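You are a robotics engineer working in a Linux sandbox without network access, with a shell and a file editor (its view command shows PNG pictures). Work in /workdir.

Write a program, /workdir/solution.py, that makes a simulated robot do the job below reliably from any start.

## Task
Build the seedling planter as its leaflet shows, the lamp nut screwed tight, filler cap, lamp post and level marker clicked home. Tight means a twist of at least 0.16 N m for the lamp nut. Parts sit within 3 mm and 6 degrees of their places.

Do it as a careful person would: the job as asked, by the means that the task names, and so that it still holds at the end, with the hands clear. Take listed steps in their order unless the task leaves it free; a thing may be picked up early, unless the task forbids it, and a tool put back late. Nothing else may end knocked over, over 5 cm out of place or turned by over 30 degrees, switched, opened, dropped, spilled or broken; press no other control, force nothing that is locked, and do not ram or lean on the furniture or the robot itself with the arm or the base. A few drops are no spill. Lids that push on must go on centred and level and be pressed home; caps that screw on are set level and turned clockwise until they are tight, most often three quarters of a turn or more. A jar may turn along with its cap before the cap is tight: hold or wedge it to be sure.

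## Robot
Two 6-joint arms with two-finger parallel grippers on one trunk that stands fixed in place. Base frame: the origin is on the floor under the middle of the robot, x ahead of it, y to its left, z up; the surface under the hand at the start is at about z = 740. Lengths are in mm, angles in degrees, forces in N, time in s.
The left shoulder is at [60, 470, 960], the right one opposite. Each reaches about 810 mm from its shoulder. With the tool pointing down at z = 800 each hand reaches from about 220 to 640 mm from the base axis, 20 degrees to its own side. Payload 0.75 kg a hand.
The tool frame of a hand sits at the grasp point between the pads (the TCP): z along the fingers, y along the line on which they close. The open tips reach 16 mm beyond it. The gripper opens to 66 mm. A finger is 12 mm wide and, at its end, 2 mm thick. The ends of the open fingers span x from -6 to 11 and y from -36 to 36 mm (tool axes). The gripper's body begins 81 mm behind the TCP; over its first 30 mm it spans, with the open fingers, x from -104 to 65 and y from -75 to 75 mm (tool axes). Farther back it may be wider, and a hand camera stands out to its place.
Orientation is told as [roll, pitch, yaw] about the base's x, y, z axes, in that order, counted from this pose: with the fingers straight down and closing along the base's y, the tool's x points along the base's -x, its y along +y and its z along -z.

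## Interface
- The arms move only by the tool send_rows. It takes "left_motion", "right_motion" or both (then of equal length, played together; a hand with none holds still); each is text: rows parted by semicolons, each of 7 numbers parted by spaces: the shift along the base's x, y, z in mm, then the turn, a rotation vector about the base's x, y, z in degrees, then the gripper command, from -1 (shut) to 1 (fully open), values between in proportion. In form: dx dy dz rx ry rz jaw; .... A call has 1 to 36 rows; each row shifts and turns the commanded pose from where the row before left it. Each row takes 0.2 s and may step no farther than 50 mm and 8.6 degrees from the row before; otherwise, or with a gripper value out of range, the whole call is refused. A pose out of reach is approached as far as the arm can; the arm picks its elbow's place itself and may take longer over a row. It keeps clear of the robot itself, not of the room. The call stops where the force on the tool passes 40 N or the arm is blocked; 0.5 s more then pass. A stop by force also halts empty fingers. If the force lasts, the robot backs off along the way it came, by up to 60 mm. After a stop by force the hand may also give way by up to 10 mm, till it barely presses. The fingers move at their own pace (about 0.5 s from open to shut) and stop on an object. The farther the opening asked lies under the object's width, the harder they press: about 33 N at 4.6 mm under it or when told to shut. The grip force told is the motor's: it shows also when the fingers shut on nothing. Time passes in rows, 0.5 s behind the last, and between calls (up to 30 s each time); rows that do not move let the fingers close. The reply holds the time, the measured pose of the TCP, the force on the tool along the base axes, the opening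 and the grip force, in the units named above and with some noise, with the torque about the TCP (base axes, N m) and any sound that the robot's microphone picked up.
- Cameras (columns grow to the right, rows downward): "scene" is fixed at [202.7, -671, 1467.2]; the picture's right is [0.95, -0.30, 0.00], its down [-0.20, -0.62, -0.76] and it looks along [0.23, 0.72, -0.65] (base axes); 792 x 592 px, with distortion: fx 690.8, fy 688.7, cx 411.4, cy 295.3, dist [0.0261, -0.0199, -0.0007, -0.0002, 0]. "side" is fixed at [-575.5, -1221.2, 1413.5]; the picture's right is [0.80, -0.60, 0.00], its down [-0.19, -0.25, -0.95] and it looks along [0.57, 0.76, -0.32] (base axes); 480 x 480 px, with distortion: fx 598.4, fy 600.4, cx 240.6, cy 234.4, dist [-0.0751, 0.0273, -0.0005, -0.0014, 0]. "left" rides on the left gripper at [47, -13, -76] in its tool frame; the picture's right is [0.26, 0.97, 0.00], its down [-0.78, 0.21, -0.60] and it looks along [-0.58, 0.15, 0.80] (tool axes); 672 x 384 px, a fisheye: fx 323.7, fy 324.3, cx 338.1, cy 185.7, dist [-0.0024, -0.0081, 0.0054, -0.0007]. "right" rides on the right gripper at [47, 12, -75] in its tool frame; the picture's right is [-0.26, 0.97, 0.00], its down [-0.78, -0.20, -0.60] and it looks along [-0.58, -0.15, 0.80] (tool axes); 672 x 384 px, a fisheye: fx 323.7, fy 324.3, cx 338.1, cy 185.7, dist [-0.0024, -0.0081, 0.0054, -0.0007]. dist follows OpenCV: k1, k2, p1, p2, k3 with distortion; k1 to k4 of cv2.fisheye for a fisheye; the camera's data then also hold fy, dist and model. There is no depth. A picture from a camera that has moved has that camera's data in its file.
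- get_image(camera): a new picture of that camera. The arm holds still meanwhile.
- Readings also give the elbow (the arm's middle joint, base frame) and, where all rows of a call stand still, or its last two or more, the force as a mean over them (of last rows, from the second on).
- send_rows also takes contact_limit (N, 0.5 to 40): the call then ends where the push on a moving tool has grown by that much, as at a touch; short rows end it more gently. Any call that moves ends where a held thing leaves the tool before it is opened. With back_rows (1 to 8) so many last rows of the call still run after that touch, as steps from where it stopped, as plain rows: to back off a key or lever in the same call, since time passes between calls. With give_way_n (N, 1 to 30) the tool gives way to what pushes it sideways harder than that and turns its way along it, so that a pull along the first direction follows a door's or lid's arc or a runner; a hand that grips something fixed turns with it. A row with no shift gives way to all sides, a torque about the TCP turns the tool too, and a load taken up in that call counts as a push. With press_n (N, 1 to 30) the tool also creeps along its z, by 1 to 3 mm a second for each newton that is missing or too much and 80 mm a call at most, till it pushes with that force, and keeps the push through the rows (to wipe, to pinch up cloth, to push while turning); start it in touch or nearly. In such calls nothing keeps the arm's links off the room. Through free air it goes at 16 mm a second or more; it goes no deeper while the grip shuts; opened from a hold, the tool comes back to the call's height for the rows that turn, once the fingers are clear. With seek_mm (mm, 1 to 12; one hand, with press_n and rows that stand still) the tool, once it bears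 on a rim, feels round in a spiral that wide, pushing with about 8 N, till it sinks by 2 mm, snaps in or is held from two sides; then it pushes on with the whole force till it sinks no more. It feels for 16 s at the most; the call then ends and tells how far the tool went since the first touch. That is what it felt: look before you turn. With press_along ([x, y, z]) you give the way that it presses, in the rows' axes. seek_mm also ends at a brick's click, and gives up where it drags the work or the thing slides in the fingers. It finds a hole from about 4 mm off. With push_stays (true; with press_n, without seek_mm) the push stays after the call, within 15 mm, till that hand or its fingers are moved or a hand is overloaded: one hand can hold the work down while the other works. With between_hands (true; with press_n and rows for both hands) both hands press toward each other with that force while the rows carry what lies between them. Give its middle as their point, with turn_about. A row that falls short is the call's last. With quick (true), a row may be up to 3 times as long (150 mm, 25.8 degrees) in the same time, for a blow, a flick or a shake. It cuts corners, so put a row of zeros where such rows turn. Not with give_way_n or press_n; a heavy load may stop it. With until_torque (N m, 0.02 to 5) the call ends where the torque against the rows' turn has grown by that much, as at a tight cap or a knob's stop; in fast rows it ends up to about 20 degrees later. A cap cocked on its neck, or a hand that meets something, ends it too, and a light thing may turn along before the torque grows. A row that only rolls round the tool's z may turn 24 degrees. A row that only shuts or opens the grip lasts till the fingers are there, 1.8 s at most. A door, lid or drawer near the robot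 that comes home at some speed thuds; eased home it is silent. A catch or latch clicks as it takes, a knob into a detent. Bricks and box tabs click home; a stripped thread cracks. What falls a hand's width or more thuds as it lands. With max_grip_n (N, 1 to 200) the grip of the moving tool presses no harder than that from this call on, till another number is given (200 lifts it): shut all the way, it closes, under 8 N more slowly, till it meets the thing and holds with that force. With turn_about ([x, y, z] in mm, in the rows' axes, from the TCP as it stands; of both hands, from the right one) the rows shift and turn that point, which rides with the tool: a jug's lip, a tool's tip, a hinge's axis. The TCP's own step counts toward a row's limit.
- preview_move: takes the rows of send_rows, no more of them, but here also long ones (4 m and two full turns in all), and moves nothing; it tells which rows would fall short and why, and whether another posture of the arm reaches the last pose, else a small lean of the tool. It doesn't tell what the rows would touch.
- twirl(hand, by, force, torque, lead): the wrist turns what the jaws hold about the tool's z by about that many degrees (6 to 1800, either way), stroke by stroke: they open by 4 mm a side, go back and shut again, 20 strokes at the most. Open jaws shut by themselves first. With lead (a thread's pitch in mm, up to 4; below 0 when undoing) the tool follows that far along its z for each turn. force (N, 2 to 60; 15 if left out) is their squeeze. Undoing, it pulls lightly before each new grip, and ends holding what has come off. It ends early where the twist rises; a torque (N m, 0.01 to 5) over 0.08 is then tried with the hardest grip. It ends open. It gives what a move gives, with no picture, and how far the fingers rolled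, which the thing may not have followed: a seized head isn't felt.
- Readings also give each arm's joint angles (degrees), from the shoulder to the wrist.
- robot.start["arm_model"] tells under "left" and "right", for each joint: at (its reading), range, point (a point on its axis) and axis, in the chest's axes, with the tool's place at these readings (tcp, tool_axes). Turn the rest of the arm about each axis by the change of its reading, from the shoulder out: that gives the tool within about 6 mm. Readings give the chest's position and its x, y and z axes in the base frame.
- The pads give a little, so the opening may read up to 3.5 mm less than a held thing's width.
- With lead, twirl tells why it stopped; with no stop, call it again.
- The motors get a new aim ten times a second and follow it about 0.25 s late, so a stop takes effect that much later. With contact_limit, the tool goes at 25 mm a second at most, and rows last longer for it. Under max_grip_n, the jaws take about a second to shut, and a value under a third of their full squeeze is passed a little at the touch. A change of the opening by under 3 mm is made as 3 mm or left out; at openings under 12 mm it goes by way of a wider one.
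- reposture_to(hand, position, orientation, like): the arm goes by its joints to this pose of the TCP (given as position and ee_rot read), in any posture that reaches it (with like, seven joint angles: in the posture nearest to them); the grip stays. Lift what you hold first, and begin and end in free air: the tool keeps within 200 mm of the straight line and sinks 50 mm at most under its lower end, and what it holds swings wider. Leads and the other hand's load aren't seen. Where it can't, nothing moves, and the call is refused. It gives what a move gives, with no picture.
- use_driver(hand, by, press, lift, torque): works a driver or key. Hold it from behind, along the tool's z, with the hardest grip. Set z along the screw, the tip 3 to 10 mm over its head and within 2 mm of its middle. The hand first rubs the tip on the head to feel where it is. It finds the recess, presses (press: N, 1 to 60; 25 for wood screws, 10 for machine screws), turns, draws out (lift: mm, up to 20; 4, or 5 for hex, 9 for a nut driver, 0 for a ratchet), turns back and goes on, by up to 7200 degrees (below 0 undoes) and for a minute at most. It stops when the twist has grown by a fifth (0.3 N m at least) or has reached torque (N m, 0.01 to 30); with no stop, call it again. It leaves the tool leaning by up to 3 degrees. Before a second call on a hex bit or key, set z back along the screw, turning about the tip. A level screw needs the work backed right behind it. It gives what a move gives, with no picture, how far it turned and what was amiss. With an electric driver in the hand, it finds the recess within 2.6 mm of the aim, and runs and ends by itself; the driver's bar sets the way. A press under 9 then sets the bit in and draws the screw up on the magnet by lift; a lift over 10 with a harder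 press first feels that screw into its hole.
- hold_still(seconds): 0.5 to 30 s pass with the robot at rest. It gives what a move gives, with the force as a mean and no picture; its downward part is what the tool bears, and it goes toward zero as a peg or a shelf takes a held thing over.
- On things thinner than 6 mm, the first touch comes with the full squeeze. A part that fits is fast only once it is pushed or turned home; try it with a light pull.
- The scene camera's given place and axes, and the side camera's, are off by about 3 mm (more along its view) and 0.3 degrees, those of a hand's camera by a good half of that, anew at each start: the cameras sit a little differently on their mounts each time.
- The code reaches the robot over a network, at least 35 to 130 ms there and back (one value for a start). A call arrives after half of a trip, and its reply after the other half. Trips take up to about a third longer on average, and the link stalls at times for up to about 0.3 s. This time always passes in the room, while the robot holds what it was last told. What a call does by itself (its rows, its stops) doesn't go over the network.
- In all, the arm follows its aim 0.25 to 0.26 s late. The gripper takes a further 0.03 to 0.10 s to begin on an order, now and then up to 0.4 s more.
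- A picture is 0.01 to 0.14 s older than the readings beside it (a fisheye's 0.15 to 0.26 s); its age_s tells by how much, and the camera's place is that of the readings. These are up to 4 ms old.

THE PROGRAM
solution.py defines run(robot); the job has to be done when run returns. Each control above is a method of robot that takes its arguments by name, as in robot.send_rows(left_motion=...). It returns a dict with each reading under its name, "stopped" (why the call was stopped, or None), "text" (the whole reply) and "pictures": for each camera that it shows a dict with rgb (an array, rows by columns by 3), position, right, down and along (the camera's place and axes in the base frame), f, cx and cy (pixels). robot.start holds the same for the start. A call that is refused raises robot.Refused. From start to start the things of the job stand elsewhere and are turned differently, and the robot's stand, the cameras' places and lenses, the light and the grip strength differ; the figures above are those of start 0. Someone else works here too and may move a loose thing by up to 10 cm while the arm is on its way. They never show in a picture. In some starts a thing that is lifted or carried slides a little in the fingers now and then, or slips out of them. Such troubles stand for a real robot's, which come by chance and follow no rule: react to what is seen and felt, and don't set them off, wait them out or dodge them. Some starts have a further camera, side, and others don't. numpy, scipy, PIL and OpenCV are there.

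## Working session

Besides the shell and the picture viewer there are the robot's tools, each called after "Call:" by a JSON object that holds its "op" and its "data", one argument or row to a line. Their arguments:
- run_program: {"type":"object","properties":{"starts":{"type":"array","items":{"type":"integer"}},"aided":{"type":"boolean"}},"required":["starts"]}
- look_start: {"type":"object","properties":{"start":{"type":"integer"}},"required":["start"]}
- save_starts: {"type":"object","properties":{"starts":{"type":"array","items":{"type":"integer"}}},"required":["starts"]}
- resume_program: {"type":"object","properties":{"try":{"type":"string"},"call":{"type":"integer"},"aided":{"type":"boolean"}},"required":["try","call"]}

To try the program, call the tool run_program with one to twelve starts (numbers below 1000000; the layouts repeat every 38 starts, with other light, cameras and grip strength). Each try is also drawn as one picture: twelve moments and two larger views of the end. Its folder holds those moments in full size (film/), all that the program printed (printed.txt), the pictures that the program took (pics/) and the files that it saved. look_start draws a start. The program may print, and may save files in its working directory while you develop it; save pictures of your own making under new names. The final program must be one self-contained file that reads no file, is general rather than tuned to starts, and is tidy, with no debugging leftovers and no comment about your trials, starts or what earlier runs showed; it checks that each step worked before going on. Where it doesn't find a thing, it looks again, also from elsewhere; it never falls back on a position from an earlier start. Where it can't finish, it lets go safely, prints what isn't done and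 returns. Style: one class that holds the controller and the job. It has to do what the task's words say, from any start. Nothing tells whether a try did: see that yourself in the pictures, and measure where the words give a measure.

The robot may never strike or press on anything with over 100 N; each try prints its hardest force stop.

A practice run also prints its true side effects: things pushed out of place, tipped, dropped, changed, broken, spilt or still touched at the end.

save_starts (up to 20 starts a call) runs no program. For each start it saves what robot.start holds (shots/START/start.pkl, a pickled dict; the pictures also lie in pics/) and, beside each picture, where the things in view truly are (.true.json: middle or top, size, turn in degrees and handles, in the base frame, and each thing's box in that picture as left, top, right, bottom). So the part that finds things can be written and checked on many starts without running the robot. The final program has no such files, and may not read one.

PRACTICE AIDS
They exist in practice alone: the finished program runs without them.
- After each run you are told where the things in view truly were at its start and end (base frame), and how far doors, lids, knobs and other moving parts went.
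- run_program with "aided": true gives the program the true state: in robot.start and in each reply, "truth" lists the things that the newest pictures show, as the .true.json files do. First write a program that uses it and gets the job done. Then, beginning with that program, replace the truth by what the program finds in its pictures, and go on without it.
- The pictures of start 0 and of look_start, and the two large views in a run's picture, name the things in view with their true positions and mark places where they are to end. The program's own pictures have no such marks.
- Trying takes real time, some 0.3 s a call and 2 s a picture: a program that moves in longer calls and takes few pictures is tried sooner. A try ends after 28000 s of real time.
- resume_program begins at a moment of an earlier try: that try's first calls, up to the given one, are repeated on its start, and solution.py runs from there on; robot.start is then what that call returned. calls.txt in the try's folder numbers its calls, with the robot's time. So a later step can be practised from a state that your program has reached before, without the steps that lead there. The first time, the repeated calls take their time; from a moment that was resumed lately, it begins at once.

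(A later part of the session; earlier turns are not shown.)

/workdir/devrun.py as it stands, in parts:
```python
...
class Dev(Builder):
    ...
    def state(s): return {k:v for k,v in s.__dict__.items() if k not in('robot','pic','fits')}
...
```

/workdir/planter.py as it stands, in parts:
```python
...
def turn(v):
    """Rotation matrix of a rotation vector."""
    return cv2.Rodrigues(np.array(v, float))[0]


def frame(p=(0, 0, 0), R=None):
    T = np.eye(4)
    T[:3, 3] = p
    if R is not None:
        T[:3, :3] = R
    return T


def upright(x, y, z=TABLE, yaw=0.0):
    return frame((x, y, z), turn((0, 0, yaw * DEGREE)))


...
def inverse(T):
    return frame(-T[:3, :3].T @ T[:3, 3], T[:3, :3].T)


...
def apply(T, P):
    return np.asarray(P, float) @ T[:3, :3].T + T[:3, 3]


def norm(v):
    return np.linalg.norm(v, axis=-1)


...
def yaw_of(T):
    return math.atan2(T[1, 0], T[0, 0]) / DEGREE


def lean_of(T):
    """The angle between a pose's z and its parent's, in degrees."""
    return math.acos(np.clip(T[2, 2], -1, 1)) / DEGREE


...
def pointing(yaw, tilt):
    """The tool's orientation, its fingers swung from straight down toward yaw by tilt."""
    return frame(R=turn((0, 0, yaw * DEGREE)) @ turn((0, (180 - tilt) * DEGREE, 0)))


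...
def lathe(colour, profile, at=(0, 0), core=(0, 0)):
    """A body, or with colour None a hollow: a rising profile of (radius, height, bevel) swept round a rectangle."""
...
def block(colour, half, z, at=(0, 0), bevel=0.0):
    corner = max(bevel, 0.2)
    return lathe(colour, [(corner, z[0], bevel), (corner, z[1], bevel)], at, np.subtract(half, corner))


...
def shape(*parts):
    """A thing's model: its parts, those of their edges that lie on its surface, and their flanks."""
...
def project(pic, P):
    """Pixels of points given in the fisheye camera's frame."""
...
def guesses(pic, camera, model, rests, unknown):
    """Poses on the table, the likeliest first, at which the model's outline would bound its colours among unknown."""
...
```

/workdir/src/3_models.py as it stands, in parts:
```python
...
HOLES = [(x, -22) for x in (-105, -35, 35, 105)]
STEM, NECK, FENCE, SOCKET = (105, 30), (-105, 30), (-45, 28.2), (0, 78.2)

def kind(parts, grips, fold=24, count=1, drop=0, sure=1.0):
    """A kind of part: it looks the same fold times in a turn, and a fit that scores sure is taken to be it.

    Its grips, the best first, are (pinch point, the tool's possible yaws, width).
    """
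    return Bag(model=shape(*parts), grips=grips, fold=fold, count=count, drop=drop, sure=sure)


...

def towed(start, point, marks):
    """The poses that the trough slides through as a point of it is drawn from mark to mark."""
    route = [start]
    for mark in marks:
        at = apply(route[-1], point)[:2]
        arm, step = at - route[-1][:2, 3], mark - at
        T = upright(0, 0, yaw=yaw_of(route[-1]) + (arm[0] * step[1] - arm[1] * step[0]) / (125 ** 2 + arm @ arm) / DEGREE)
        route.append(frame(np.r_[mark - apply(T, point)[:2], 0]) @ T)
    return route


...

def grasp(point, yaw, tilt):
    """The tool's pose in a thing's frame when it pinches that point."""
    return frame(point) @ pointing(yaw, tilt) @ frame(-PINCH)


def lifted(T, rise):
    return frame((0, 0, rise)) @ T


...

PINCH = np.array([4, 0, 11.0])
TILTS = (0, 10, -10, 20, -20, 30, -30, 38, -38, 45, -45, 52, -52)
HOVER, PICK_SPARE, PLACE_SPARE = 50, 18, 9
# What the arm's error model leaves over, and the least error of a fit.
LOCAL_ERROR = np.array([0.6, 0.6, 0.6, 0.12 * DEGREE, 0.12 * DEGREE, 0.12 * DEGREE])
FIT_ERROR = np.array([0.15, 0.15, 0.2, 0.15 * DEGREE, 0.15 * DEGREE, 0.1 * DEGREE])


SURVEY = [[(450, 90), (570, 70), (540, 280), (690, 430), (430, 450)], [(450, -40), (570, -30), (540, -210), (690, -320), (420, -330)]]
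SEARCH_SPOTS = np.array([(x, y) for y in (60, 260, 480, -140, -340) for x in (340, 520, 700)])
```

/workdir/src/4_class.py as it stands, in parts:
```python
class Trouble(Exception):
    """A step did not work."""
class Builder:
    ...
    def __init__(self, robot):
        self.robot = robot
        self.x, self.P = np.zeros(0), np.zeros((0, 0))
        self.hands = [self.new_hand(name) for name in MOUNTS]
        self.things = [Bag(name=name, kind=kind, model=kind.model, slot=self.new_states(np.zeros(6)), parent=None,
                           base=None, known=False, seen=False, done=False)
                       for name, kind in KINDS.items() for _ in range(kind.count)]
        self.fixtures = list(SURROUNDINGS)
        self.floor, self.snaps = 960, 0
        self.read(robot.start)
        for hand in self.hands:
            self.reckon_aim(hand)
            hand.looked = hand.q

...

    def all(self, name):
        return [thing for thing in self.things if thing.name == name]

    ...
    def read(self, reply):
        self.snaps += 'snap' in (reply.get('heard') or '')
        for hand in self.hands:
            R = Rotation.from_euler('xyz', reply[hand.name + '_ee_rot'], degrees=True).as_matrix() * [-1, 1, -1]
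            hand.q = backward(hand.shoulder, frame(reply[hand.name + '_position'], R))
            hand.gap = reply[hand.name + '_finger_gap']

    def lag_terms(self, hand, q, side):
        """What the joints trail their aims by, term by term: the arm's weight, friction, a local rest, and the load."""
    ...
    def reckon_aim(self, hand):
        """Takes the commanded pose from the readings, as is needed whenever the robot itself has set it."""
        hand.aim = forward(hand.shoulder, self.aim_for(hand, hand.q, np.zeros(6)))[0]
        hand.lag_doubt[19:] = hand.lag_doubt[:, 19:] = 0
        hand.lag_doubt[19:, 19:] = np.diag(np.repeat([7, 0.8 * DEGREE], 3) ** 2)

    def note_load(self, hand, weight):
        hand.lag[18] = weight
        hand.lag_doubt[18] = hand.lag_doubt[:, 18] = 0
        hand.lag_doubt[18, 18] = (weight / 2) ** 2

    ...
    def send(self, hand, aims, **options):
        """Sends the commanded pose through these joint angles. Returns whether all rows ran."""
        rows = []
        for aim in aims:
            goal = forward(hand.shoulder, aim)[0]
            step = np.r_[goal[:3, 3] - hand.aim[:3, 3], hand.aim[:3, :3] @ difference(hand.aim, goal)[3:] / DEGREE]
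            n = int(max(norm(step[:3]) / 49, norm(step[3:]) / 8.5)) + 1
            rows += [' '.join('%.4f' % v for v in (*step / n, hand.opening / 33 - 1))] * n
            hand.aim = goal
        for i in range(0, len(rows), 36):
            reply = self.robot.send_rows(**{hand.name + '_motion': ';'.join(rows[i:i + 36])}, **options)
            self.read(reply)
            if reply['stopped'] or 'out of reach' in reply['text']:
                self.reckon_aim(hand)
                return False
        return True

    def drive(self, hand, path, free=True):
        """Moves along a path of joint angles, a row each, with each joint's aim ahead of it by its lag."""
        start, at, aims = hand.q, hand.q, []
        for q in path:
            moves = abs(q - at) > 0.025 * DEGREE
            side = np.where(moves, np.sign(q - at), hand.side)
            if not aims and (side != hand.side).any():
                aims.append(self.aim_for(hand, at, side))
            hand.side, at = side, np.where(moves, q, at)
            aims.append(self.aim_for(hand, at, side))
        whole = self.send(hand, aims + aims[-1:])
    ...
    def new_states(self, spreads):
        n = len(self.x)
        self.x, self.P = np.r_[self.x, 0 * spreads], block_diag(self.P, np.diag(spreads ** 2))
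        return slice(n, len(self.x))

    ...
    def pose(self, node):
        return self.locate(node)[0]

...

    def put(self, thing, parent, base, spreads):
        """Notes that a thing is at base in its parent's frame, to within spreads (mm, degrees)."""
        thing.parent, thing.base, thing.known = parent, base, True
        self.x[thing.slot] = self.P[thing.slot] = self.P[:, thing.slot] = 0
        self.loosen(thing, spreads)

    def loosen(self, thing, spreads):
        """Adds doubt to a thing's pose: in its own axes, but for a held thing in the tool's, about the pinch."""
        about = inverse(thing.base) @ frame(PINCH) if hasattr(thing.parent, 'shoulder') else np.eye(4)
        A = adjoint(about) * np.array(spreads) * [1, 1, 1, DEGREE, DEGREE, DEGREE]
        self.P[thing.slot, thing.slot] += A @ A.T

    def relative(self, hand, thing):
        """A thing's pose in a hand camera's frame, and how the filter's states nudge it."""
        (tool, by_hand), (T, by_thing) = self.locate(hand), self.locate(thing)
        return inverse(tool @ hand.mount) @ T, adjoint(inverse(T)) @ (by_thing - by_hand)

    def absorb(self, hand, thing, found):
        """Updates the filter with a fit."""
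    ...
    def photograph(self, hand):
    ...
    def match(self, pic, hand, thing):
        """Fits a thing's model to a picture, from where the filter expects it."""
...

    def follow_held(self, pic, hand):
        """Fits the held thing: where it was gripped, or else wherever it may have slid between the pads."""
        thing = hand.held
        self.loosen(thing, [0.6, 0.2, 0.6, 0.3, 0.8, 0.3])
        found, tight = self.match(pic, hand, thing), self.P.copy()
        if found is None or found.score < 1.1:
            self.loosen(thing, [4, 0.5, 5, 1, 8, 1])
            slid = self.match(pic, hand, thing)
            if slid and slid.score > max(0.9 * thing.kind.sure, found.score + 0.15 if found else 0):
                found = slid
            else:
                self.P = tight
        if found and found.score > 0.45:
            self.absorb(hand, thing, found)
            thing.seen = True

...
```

View /workdir/v/a.png

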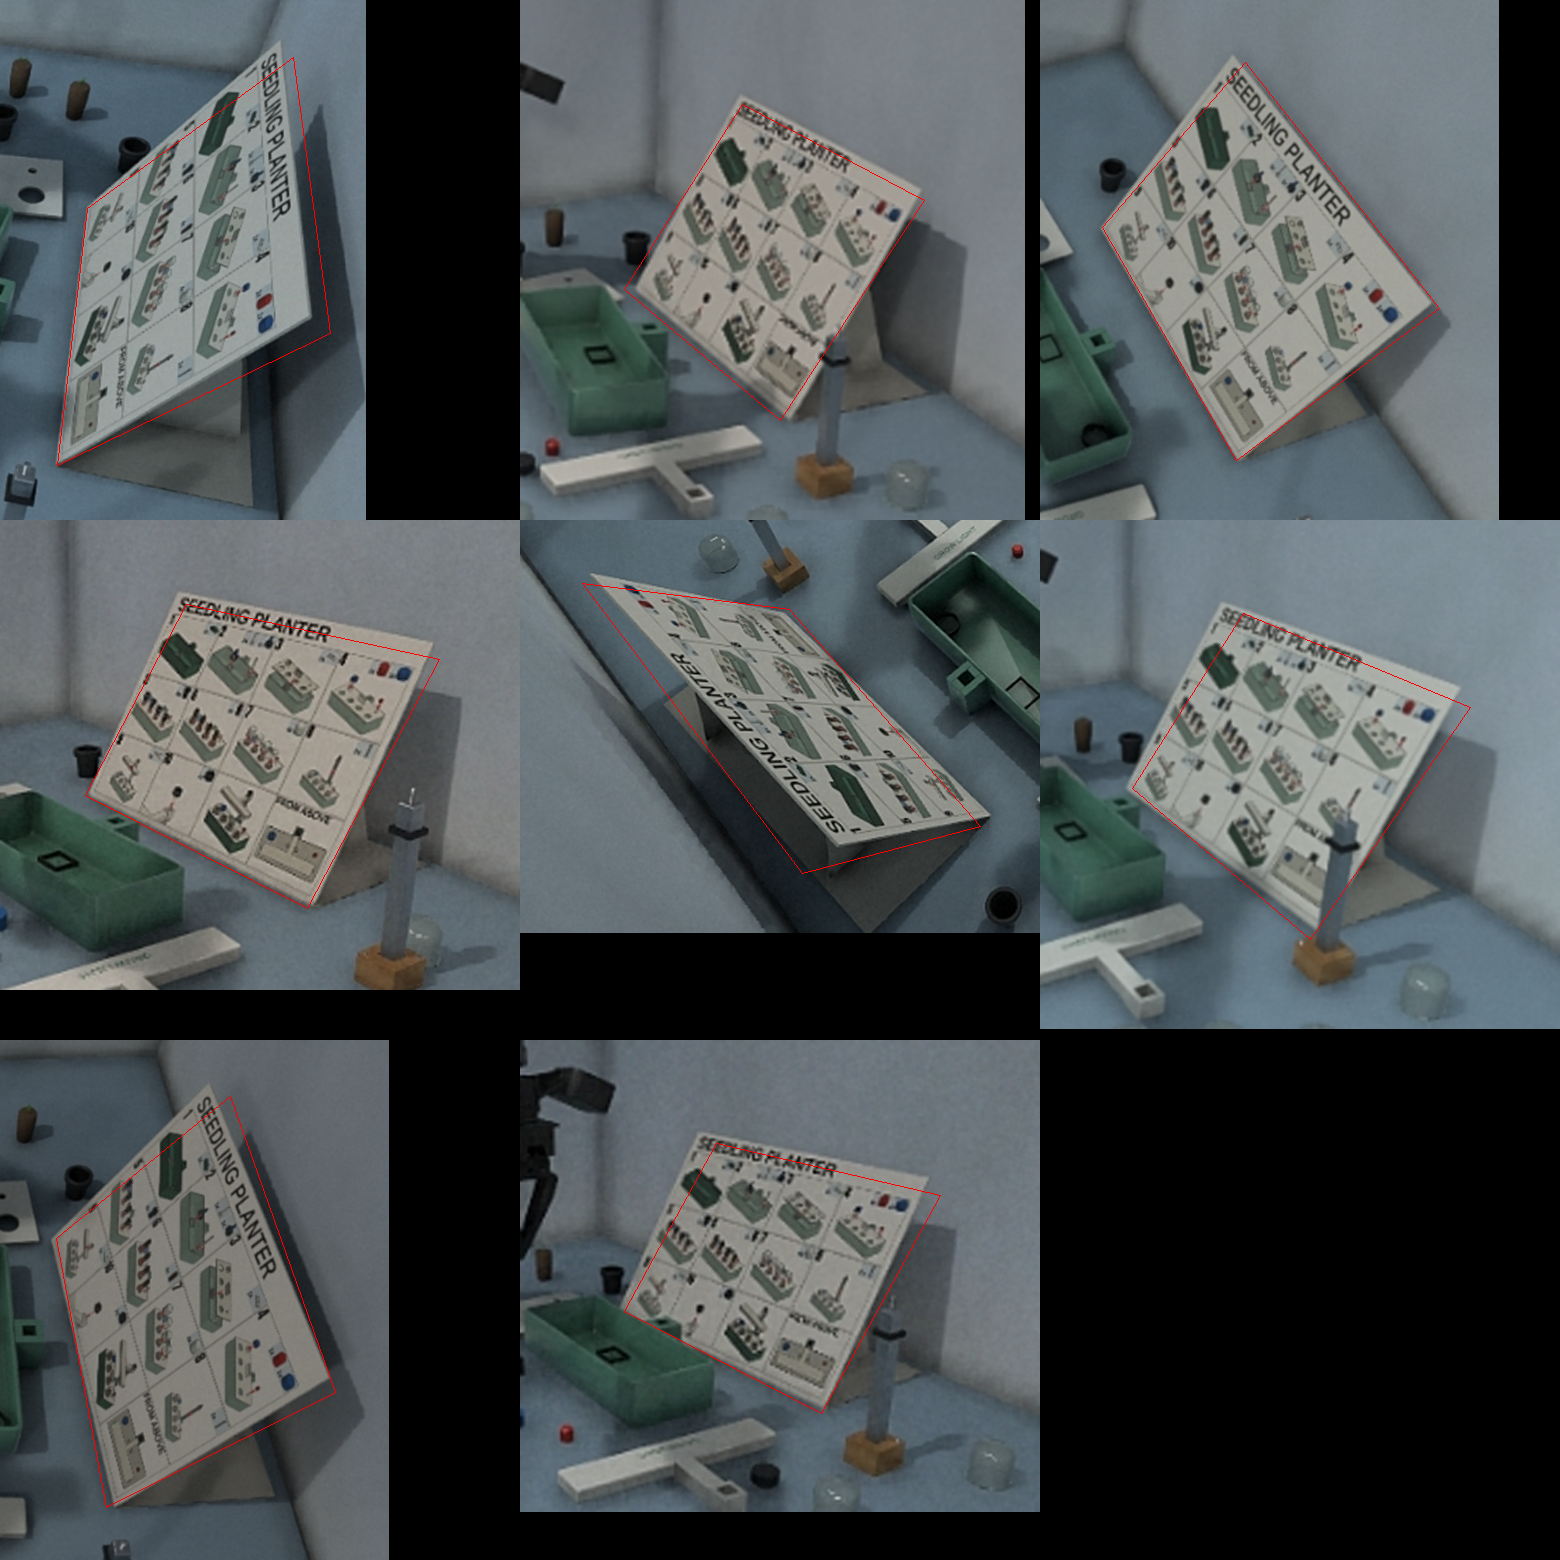

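```bash
cd /workdir && python - <<'EOF'
import re
def sub(f,a,b,n=1):
    s=open(f).read();assert s.count(a)>=1,(f,a);open(f,'w').write(s.replace(a,b) if n==0 else s.replace(a,b,n))
f='src/3_models.py'
s=open(f).read()
a=s.index('def kind(');b=s.index('def towed(')
s=s[:a]+'''def on_side(foot, top):
    """The pose of a thing that lies on two points (radius, height) of its profile."""
    slope = math.atan2(top[0] - foot[0], top[1] - foot[1])
    return frame((-top[1] / 2, 0, foot[0] * math.cos(slope) - foot[1] * math.sin(slope)), turn((0, math.pi / 2 - slope, 0)))


def kind(parts, grips, fold=24, count=1, drop=0, sure=1.0, fallen=()):
    """A kind of part: it looks the same fold times in a turn, and a fit that scores sure is taken to be it.

    Its grips, the best first, are (pinch point, the tool's possible yaws, width). It is let go drop above its seat.
    """
    return Bag(model=shape(*parts), grips=grips, fold=fold, count=count, drop=drop, sure=sure, fallen=fallen)


ANY, ALONG, ACROSS = range(0, 360, 15), (0, 180), (90, 270)
STANDING = np.eye(4)
POST = [block('steel', (7.95, 7.95), (10, 174.7)), block('black', (11.7, 11.7), (149.7, 155)), rod('steel', 2.7, (174, 188))]
HOLDER = [block('wood', (21.7, 21.7), (0, 30))]
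KINDS = {
    'trough': kind([lathe('green', [(10.1, 0, 4.5), (10.7, 62, 2.4)], core=(134.1, 49.1)),
                    block('green', (17.7, 19.5), (0, 62), (0, 76.5)),
                    lathe(None, [(5.7, 6), (5.7, 62, 2.4)], core=(134.1, 49.1)), block(None, (8.3, 8.3), (20, 62), SOCKET),
                    block('black', (19.15, 15.1), (6, 12.5), FENCE), block(None, (17.95, 13.9), (6, 12.5), FENCE),
                    rod('black', 17.6, (6, 16), STEM), rod(None, 16.5, (6, 16), STEM)],
                   [((142.3, -10, 48), ACROSS, 6), ((-112, -57.3, 48), ALONG, 6)], fold=1, sure=1.1),
    'deck': kind([block('white', (145, 59.2), (7, 10.5)), block('white', (26, 6), (8, 33.5), (0, 19.8), 1.5),
                  rod('white', 13.3, (9, 22.7), NECK), rod(None, 10.2, (7, 22.7), NECK), rod(None, 5.2, (7, 10.5), STEM),
                  *[rod(None, 17.4, (7, 10.5), at) for at in HOLES]], [((0, 19.8, 20), ALONG, 12)], fold=1, sure=1.1),
    'head': kind([block('white', (11, 40), (0, 18.3), (0, -50)), block('white', (13.9, 13.9), (0, 22.3)),
                  block(None, (8.3, 8.3), (0, 22.3)), block('white', (124.8, 23), (0, 18.3), (0, -100), 3.8)],
                 [((0, 0, 11), [270], 28), ((0, 0, 11), [90], 28)], fold=1, sure=1.1),
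    'post': kind(HOLDER + POST, [((0, 0, 164), ALONG + ACROSS, 16)], fold=4, sure=0.9,
                 fallen=[on_side((7.95, 10), (11.7, 149.7))]),
    'pump': kind([block('black', (17, 13), (0, 24.6), bevel=1.5), rod('blue', 6.9, (24.6, 50), bevel=1)],
                 [((0, 0, 18), ACROSS, 34), ((0, 0, 18), ALONG, 26), ((0, 0, 37), ANY, 14)], fold=2,
                 fallen=[on_side((17, 0), (17, 25)), on_side((13, 0), (13, 25)) @ upright(0, 0, 0, 90)]),
    'pot': kind([lathe('black', [(14, 0), (17.2, 32)]), rod('black', 20.1, (32, 41), bevel=0.3),
                 lathe(None, [(12, 3), (14.7, 41)])], [((0, 0, 37), ANY, 40)], count=4, drop=4,
                fallen=[on_side((14, 0), (20.1, 32))]),
    'plug': kind([lathe('brown', [(11.5, 0), (14.6, 50)])], [((0, 0, 43), ANY, 29)], count=4, drop=5,
                 fallen=[on_side((11.5, 0), (14.6, 50))]),
    'dome': kind([lathe('clear', [(23, 0), (21.6, 41, 8.5)])], [((0, 0, 24), ANY, 45)], count=4, sure=0.6,
                 fallen=[on_side((23, 0), (21.9, 33))]),
    'float': kind([rod('white', 15, (0, 18.5), bevel=1), lathe('white', [(4.05, 18.5), (4.05, 83), (2.7, 85)])],
                  [((0, 0, 34), ANY, 8), ((0, 0, 60), ANY, 8)],
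                  fallen=[on_side((15, 0), (15, 18)), on_side((15, 18), (4, 83))]),
    'cap': kind([rod('blue', 16.4, (0, 15.7), bevel=1)], [((0, 0, 9.5), ANY, 33)]),
    'nut': kind([lathe('black', [(14.7, 0, 2), (14.7, 16.5, 0.5)])], [((0, 0, 9.5), ANY, 29)], sure=0.85),
    'marker': kind([lathe('red', [(8, 0), (8, 11), (5, 15)])], [((0, 0, 8), ANY, 16)], fallen=[on_side((8, 0), (8, 11))]),
}
BARE_POST, EMPTY_HOLDER = shape(*POST), shape(*HOLDER)
LEAFLET, LEAFLET_SLOPE = kind([block('white', (150, 212), (-2, 2), (150, 0))], [], fold=1), frame(R=turn((0, -60 * DEGREE, 0)))
# Kept clear of: the robot's stand, the wall, and the part of the table to the right of the kit.
SURROUNDINGS = [(shape(block('black', half, (0, height))), upright(*at)) for at, half, height in (
    ((23, 0), (160, 700), 95), ((550, 760), (500, 100), 600), ((600, -680), (400, 200), 45))]
WORKPLACE = upright(392, 20, yaw=180)
PINCH = np.array([4, 0, 11.0])
TILTS = (0, 10, -10, 20, -20, 30, -30, 38, -38, 45, -45, 52, -52)


def fitting(parent, seat, entry, reach=0, lean=0, slack=2, force=0, tilts=TILTS, pinch=PINCH):
    """How a part goes in: its seat on its parent, how high above it they first meet, and the push that clicks it home.

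    It enters leaning by so many degrees, with slack between its leading side and the wall there. That side is reach
    from its axis, below 0 where it goes over a peg. The tool holds it at its point pinch, by one of the tilts.
    """
    return Bag(parent=parent, seat=frame(seat), entry=entry, reach=reach, lean=lean * DEGREE, slack=slack * bool(lean),
               force=force, tilts=tilts, pinch=pinch)


# The leaflet's steps, in its order.
FITTINGS = {
    'pump': [fitting('trough', (*FENCE, 6), 6.5, 21, 7)],
    'float': [fitting('trough', (*STEM, 6), 10, 15, 7)],
    'deck': [fitting('trough', (0, 0, 56), 28)],
    'marker': [fitting('deck', (*STEM, 26.5), 8.5, force=22)],
    'cap': [fitting('deck', (*NECK, 11), 11.7, -16, 7, force=22)],
    'pot': [fitting('deck', (*at, -21.5), 32) for at in HOLES[::-1]],
    'plug': [fitting('deck', (*at, -19.5), 39) for at in HOLES[::-1]],
    'dome': [fitting('deck', (*at, 10.5), 9, -23, 6) for at in HOLES[::-1]],
    'post': [fitting('trough', (*SOCKET, 26.5), 25.5, 11, 8, 4, force=22, tilts=(0, -38, -45, -52))],
    'head': [fitting('post', (0, 0, 155), 20, -11, 8, 3)],
    'nut': [fitting('post', (0, 0, 177.3), 10.7, tilts=(0,), pinch=np.array([1, 0, 11.0]))],
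}
SETTING_DOWN = fitting(None, (0, 0, 0), 24, tilts=TILTS + (58, -58))
STROKE, TIGHT = 148 * DEGREE, 0.3


'''+s[b:]
s=s.replace('''def grasp(point, yaw, tilt):
    """The tool's pose in a thing's frame when it pinches that point."""
    return frame(point) @ pointing(yaw, tilt) @ frame(-PINCH)''','''def grasp(point, yaw, tilt, pinch=PINCH):
    """The tool's pose in a thing's frame when it pinches that point."""
    return frame(point) @ pointing(yaw, tilt) @ frame(-pinch)''')
s=s.replace('''PINCH = np.array([4, 0, 11.0])
TILTS = (0, 10, -10, 20, -20, 30, -30, 38, -38, 45, -45, 52, -52)
HOVER,''','HOVER,')
s=s.replace('''def lifted(T, rise):''','''def points_of(model, pose, radius=0):
    """Some points of a model's edges at a pose, as balls."""
    P = apply(pose, model.P[::len(model.P) // 150 + 1])
    return np.c_[P, np.full(len(P), radius)]


def lifted(T, rise):''')
s=s.replace("FIT_ERROR = np.array([0.15, 0.15, 0.2, 0.15 * DEGREE, 0.15 * DEGREE, 0.1 * DEGREE])\n\n\n","FIT_ERROR = np.array([0.15, 0.15, 0.2, 0.15 * DEGREE, 0.15 * DEGREE, 0.1 * DEGREE])\n")
s=s.rstrip('\n')+'''
PARKING_SPOTS = np.array([(x, y) for x in range(262, 600, 20) for y in range(-420, 560, 20)])


'''
open(f,'w').write(s)

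f='src/4_class.py'
sub(f,'''        self.things = [Bag(name=name, kind=kind, model=kind.model, slot=self.new_states(np.zeros(6)), parent=None,
                           base=None, known=False, seen=False, done=False)
                       for name, kind in KINDS.items() for _ in range(kind.count)]
''','''        self.things = [self.new_thing(name, kind) for name, kind in KINDS.items() for _ in range(kind.count)]
''')
sub(f,'''    def all(self, name):''','''    def new_thing(self, name, kind):
        """A thing's state. It is at base in its parent's frame; on the table it has no parent, and one of its rests."""
        return Bag(name=name, kind=kind, model=kind.model, slot=self.new_states(np.zeros(6)), parent=None, base=None,
                   rest=STANDING, rests=[STANDING], known=False, seen=False, done=False)

    def all(self, name):''')
sub(f,'''            hand.gap = reply[hand.name + '_finger_gap']
''','''            hand.gap = reply[hand.name + '_finger_gap']
            hand.twist = -R[:, 2] @ reply[hand.name + '_ft_torque']
''')
sub(f,'''            self.read(reply)
            if reply['stopped'] or 'out of reach' in reply['text']:
                self.reckon_aim(hand)
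                return False
        return True
''','''            self.read(reply)
            whole = not reply['stopped'] and 'out of reach' not in reply['text']
            if not whole:
                self.reckon_aim(hand)
            self.check_hold(hand)
            if not whole:
                return False
        return True

    def check_hold(self, hand):
        if hand.held and hand.gap < 2:
            thing, hand.held = hand.held, None
            self.note_load(hand, 0)
            self.lose(thing)
            raise Trouble('the %s slipped out' % thing.name)
''')
sub(f,'''        about = inverse(thing.base) @ frame(PINCH) if hasattr(thing.parent, 'shoulder') else np.eye(4)
''','''        about = inverse(thing.base) @ frame(PINCH) if hasattr(thing.parent, 'shoulder') else inverse(thing.rest)
''')
sub(f,'''    def put(self, thing, parent, base, spreads):
        """Notes that a thing is at base in its parent's frame, to within spreads (mm, degrees)."""
        thing.parent, thing.base, thing.known = parent, base, True
        self.x[thing.slot] = self.P[thing.slot] = self.P[:, thing.slot] = 0
        self.loosen(thing, spreads)

    def loosen(self, thing, spreads):
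        """Adds doubt to a thing's pose: in its own axes, but for a held thing in the tool's, about the pinch."""''','''    def put(self, thing, parent, base, spreads, rest=STANDING):
        """Notes that a thing is at base in its parent's frame, to within spreads (mm, degrees)."""
        thing.parent, thing.base, thing.rest, thing.known = parent, base, rest, True
        self.x[thing.slot] = self.P[thing.slot] = self.P[:, thing.slot] = 0
        self.loosen(thing, spreads)

    def put_on_table(self, thing, pose, rest, shift, yaw):
        """Notes that a thing rests on the table below pose, to within a shift and a yaw."""
        place = pose @ inverse(rest)
        turns = thing.kind.fold < 24 or lean_of(rest) > 1
        self.put(thing, None, upright(*place[:2, 3], yaw=yaw_of(place)) @ rest, [shift, shift, 0.3, 0.1, 0.1, yaw * turns], rest)

    def lose(self, thing):
        """Notes that a thing has gone from where it was put, and may have fallen over."""
        self.put_on_table(thing, self.pose(thing), STANDING, 20, 0)
        thing.known, thing.rests = False, [STANDING, *thing.kind.fallen]

    def loosen(self, thing, spreads):
        """Adds doubt to a thing's pose: in its upright axes, but for a held thing in the tool's, about the pinch."""''')
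s=open(f).read()
a=s.index('    def follow_held(');
s=s[:a]+'''    def follow_fitted(self, pic, hand, thing):
        """Fits a held or seated thing where it should be, or else wherever it may have slid or tipped."""
        held = thing is hand.held
        if held:
            self.loosen(thing, [0.6, 0.2, 0.6, 0.3, 0.8, 0.3])
        best = self.match(pic, hand, thing), thing.base, self.P.copy()
        base, to_beat = thing.base, best[0].score + 0.15 if best[0] else 0
        self.loosen(thing, [4, 0.5, 5, 1, 8, 1] if held else [3, 3, 5, 6, 6, 3 * (thing.kind.fold < 24)])
        for swing in (0, 20, -20, 40, -40)[:5 if held else 1]:
            if to_beat > thing.kind.sure + (0.25 if swing == 0 else 0):
                break
            thing.base = frame(PINCH, turn((0, swing * DEGREE, 0))) @ frame(-PINCH) @ base
            found = self.match(pic, hand, thing)
            if found and found.score > max(0.9 * thing.kind.sure, to_beat) and found.count > 15:
                best, to_beat = (found, thing.base, self.P), found.score + 0.1
        found, thing.base, self.P = best
        if found and found.score > 0.15 + 0.3 * thing.kind.sure:
            self.absorb(hand, thing, found)
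            thing.seen = True

    def follow_lying(self, pic, hand, thing, wanted):
        """Fits a thing on the table; one that ought to show well and doesn't is no longer known."""
        self.loosen(thing, [0.3, 0.3, 0.02, 0.01, 0.01, 0.1])
        found = self.match(pic, hand, thing)
        if found is None:
            return
        plain_view = found.share > 0.8 and not wanted
        if found.score > (thing.kind.sure - 0.15 if plain_view else 0.25 + 0.35 * thing.kind.sure):
            self.absorb(hand, thing, found)
            thing.seen = True
        elif found.score < 0.5 * thing.kind.sure and found.share > 0.5 and norm(found.pose[:3, 3]) < 380:
            thing.known = False

    def look(self, hand, *wanted):
        """Takes a picture, follows the wanted things and those on the table, and seeks the missing ones.

        Returns whether all wanted things were seen.
        """
        pic = self.photograph(hand)
        local = slice(hand.slot.stop - 6, hand.slot.stop)
        kept = math.exp(-norm(hand.q - hand.looked) / 0.5 - 0.02)
        hand.looked = hand.q
        self.x[local] *= kept
        self.P[local] *= kept
        self.P[:, local] *= kept
        self.P[local, local] += np.diag(LOCAL_ERROR ** 2) * (1 - kept ** 2)
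        for thing in self.things:
            thing.seen = False
        for thing in wanted:
            if thing.parent:
                self.follow_fitted(pic, hand, thing)
            elif thing.known:
                self.follow_lying(pic, hand, thing, True)
        for thing in self.things:
            if thing.known and not thing.parent and all(thing is not other for other in wanted):
                self.follow_lying(pic, hand, thing, False)
        for thing in self.things:
            if not thing.known:
                self.discover(pic, hand, thing)
        return all(thing.seen for thing in wanted)

    def discover(self, pic, hand, thing):
        """Seeks a thing among the pixels that no known thing explains."""
        covered = np.zeros(pic.free.shape, np.uint8)
        for other in self.things:
            if other.known:
                uv = project(pic, apply(self.relative(hand, other)[0], other.model.P)).astype(np.int32)
                for part in np.unique(other.model.part):
                    cv2.fillConvexPoly(covered, cv2.convexHull(uv[other.model.part == part]), 1)
        unknown = pic.free & (cv2.dilate(covered, np.ones((5, 5), np.uint8)) == 0)
        last, best = thing.base, None
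        for rest in thing.rests:
            fold = 1 if lean_of(rest) > 1 else thing.kind.fold
            yaws = [0] if fold == 24 else np.arange(0, 360 / fold, 12 if thing.model.size > 60 else 22.5)
            rests = [upright(0, 0, yaw=yaw) @ rest for yaw in yaws]
            for guess in guesses(pic, self.pose(hand) @ hand.mount, thing.model, rests, unknown):
                self.put_on_table(thing, guess, rest, 8, 8)
                found = self.match(pic, hand, thing)
                if found and found.score > (best[0] if best else thing.kind.sure) and found.share > 0.6 and found.count > 20:
                    best = found.score, guess, rest, found
        thing.known, thing.base = False, last
        if best:
            self.put_on_table(thing, best[1], best[2], 20, 15)
            self.absorb(hand, thing, best[3])
            thing.seen = True

'''
open(f,'w').write(s)
EOF
grep -n "def plan" -A36 src/5_plan.py | head -5
```

```text
36:    def plan(self, thing, goal, rise, hands=None):
37-        """The best way to carry a thing to a goal that it meets from rise above: cost, hand, grasp, goal and width."""
38-        start, obstacles, options = self.pose(thing), self.obstacles(thing), []
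39-        for hand, (rank, (point, yaws, width)), tilt in itertools.product(hands or self.hands, enumerate(thing.kind.grips), TILTS):
40-            turns = np.arange(0, 360, 360 // thing.kind.fold)
```

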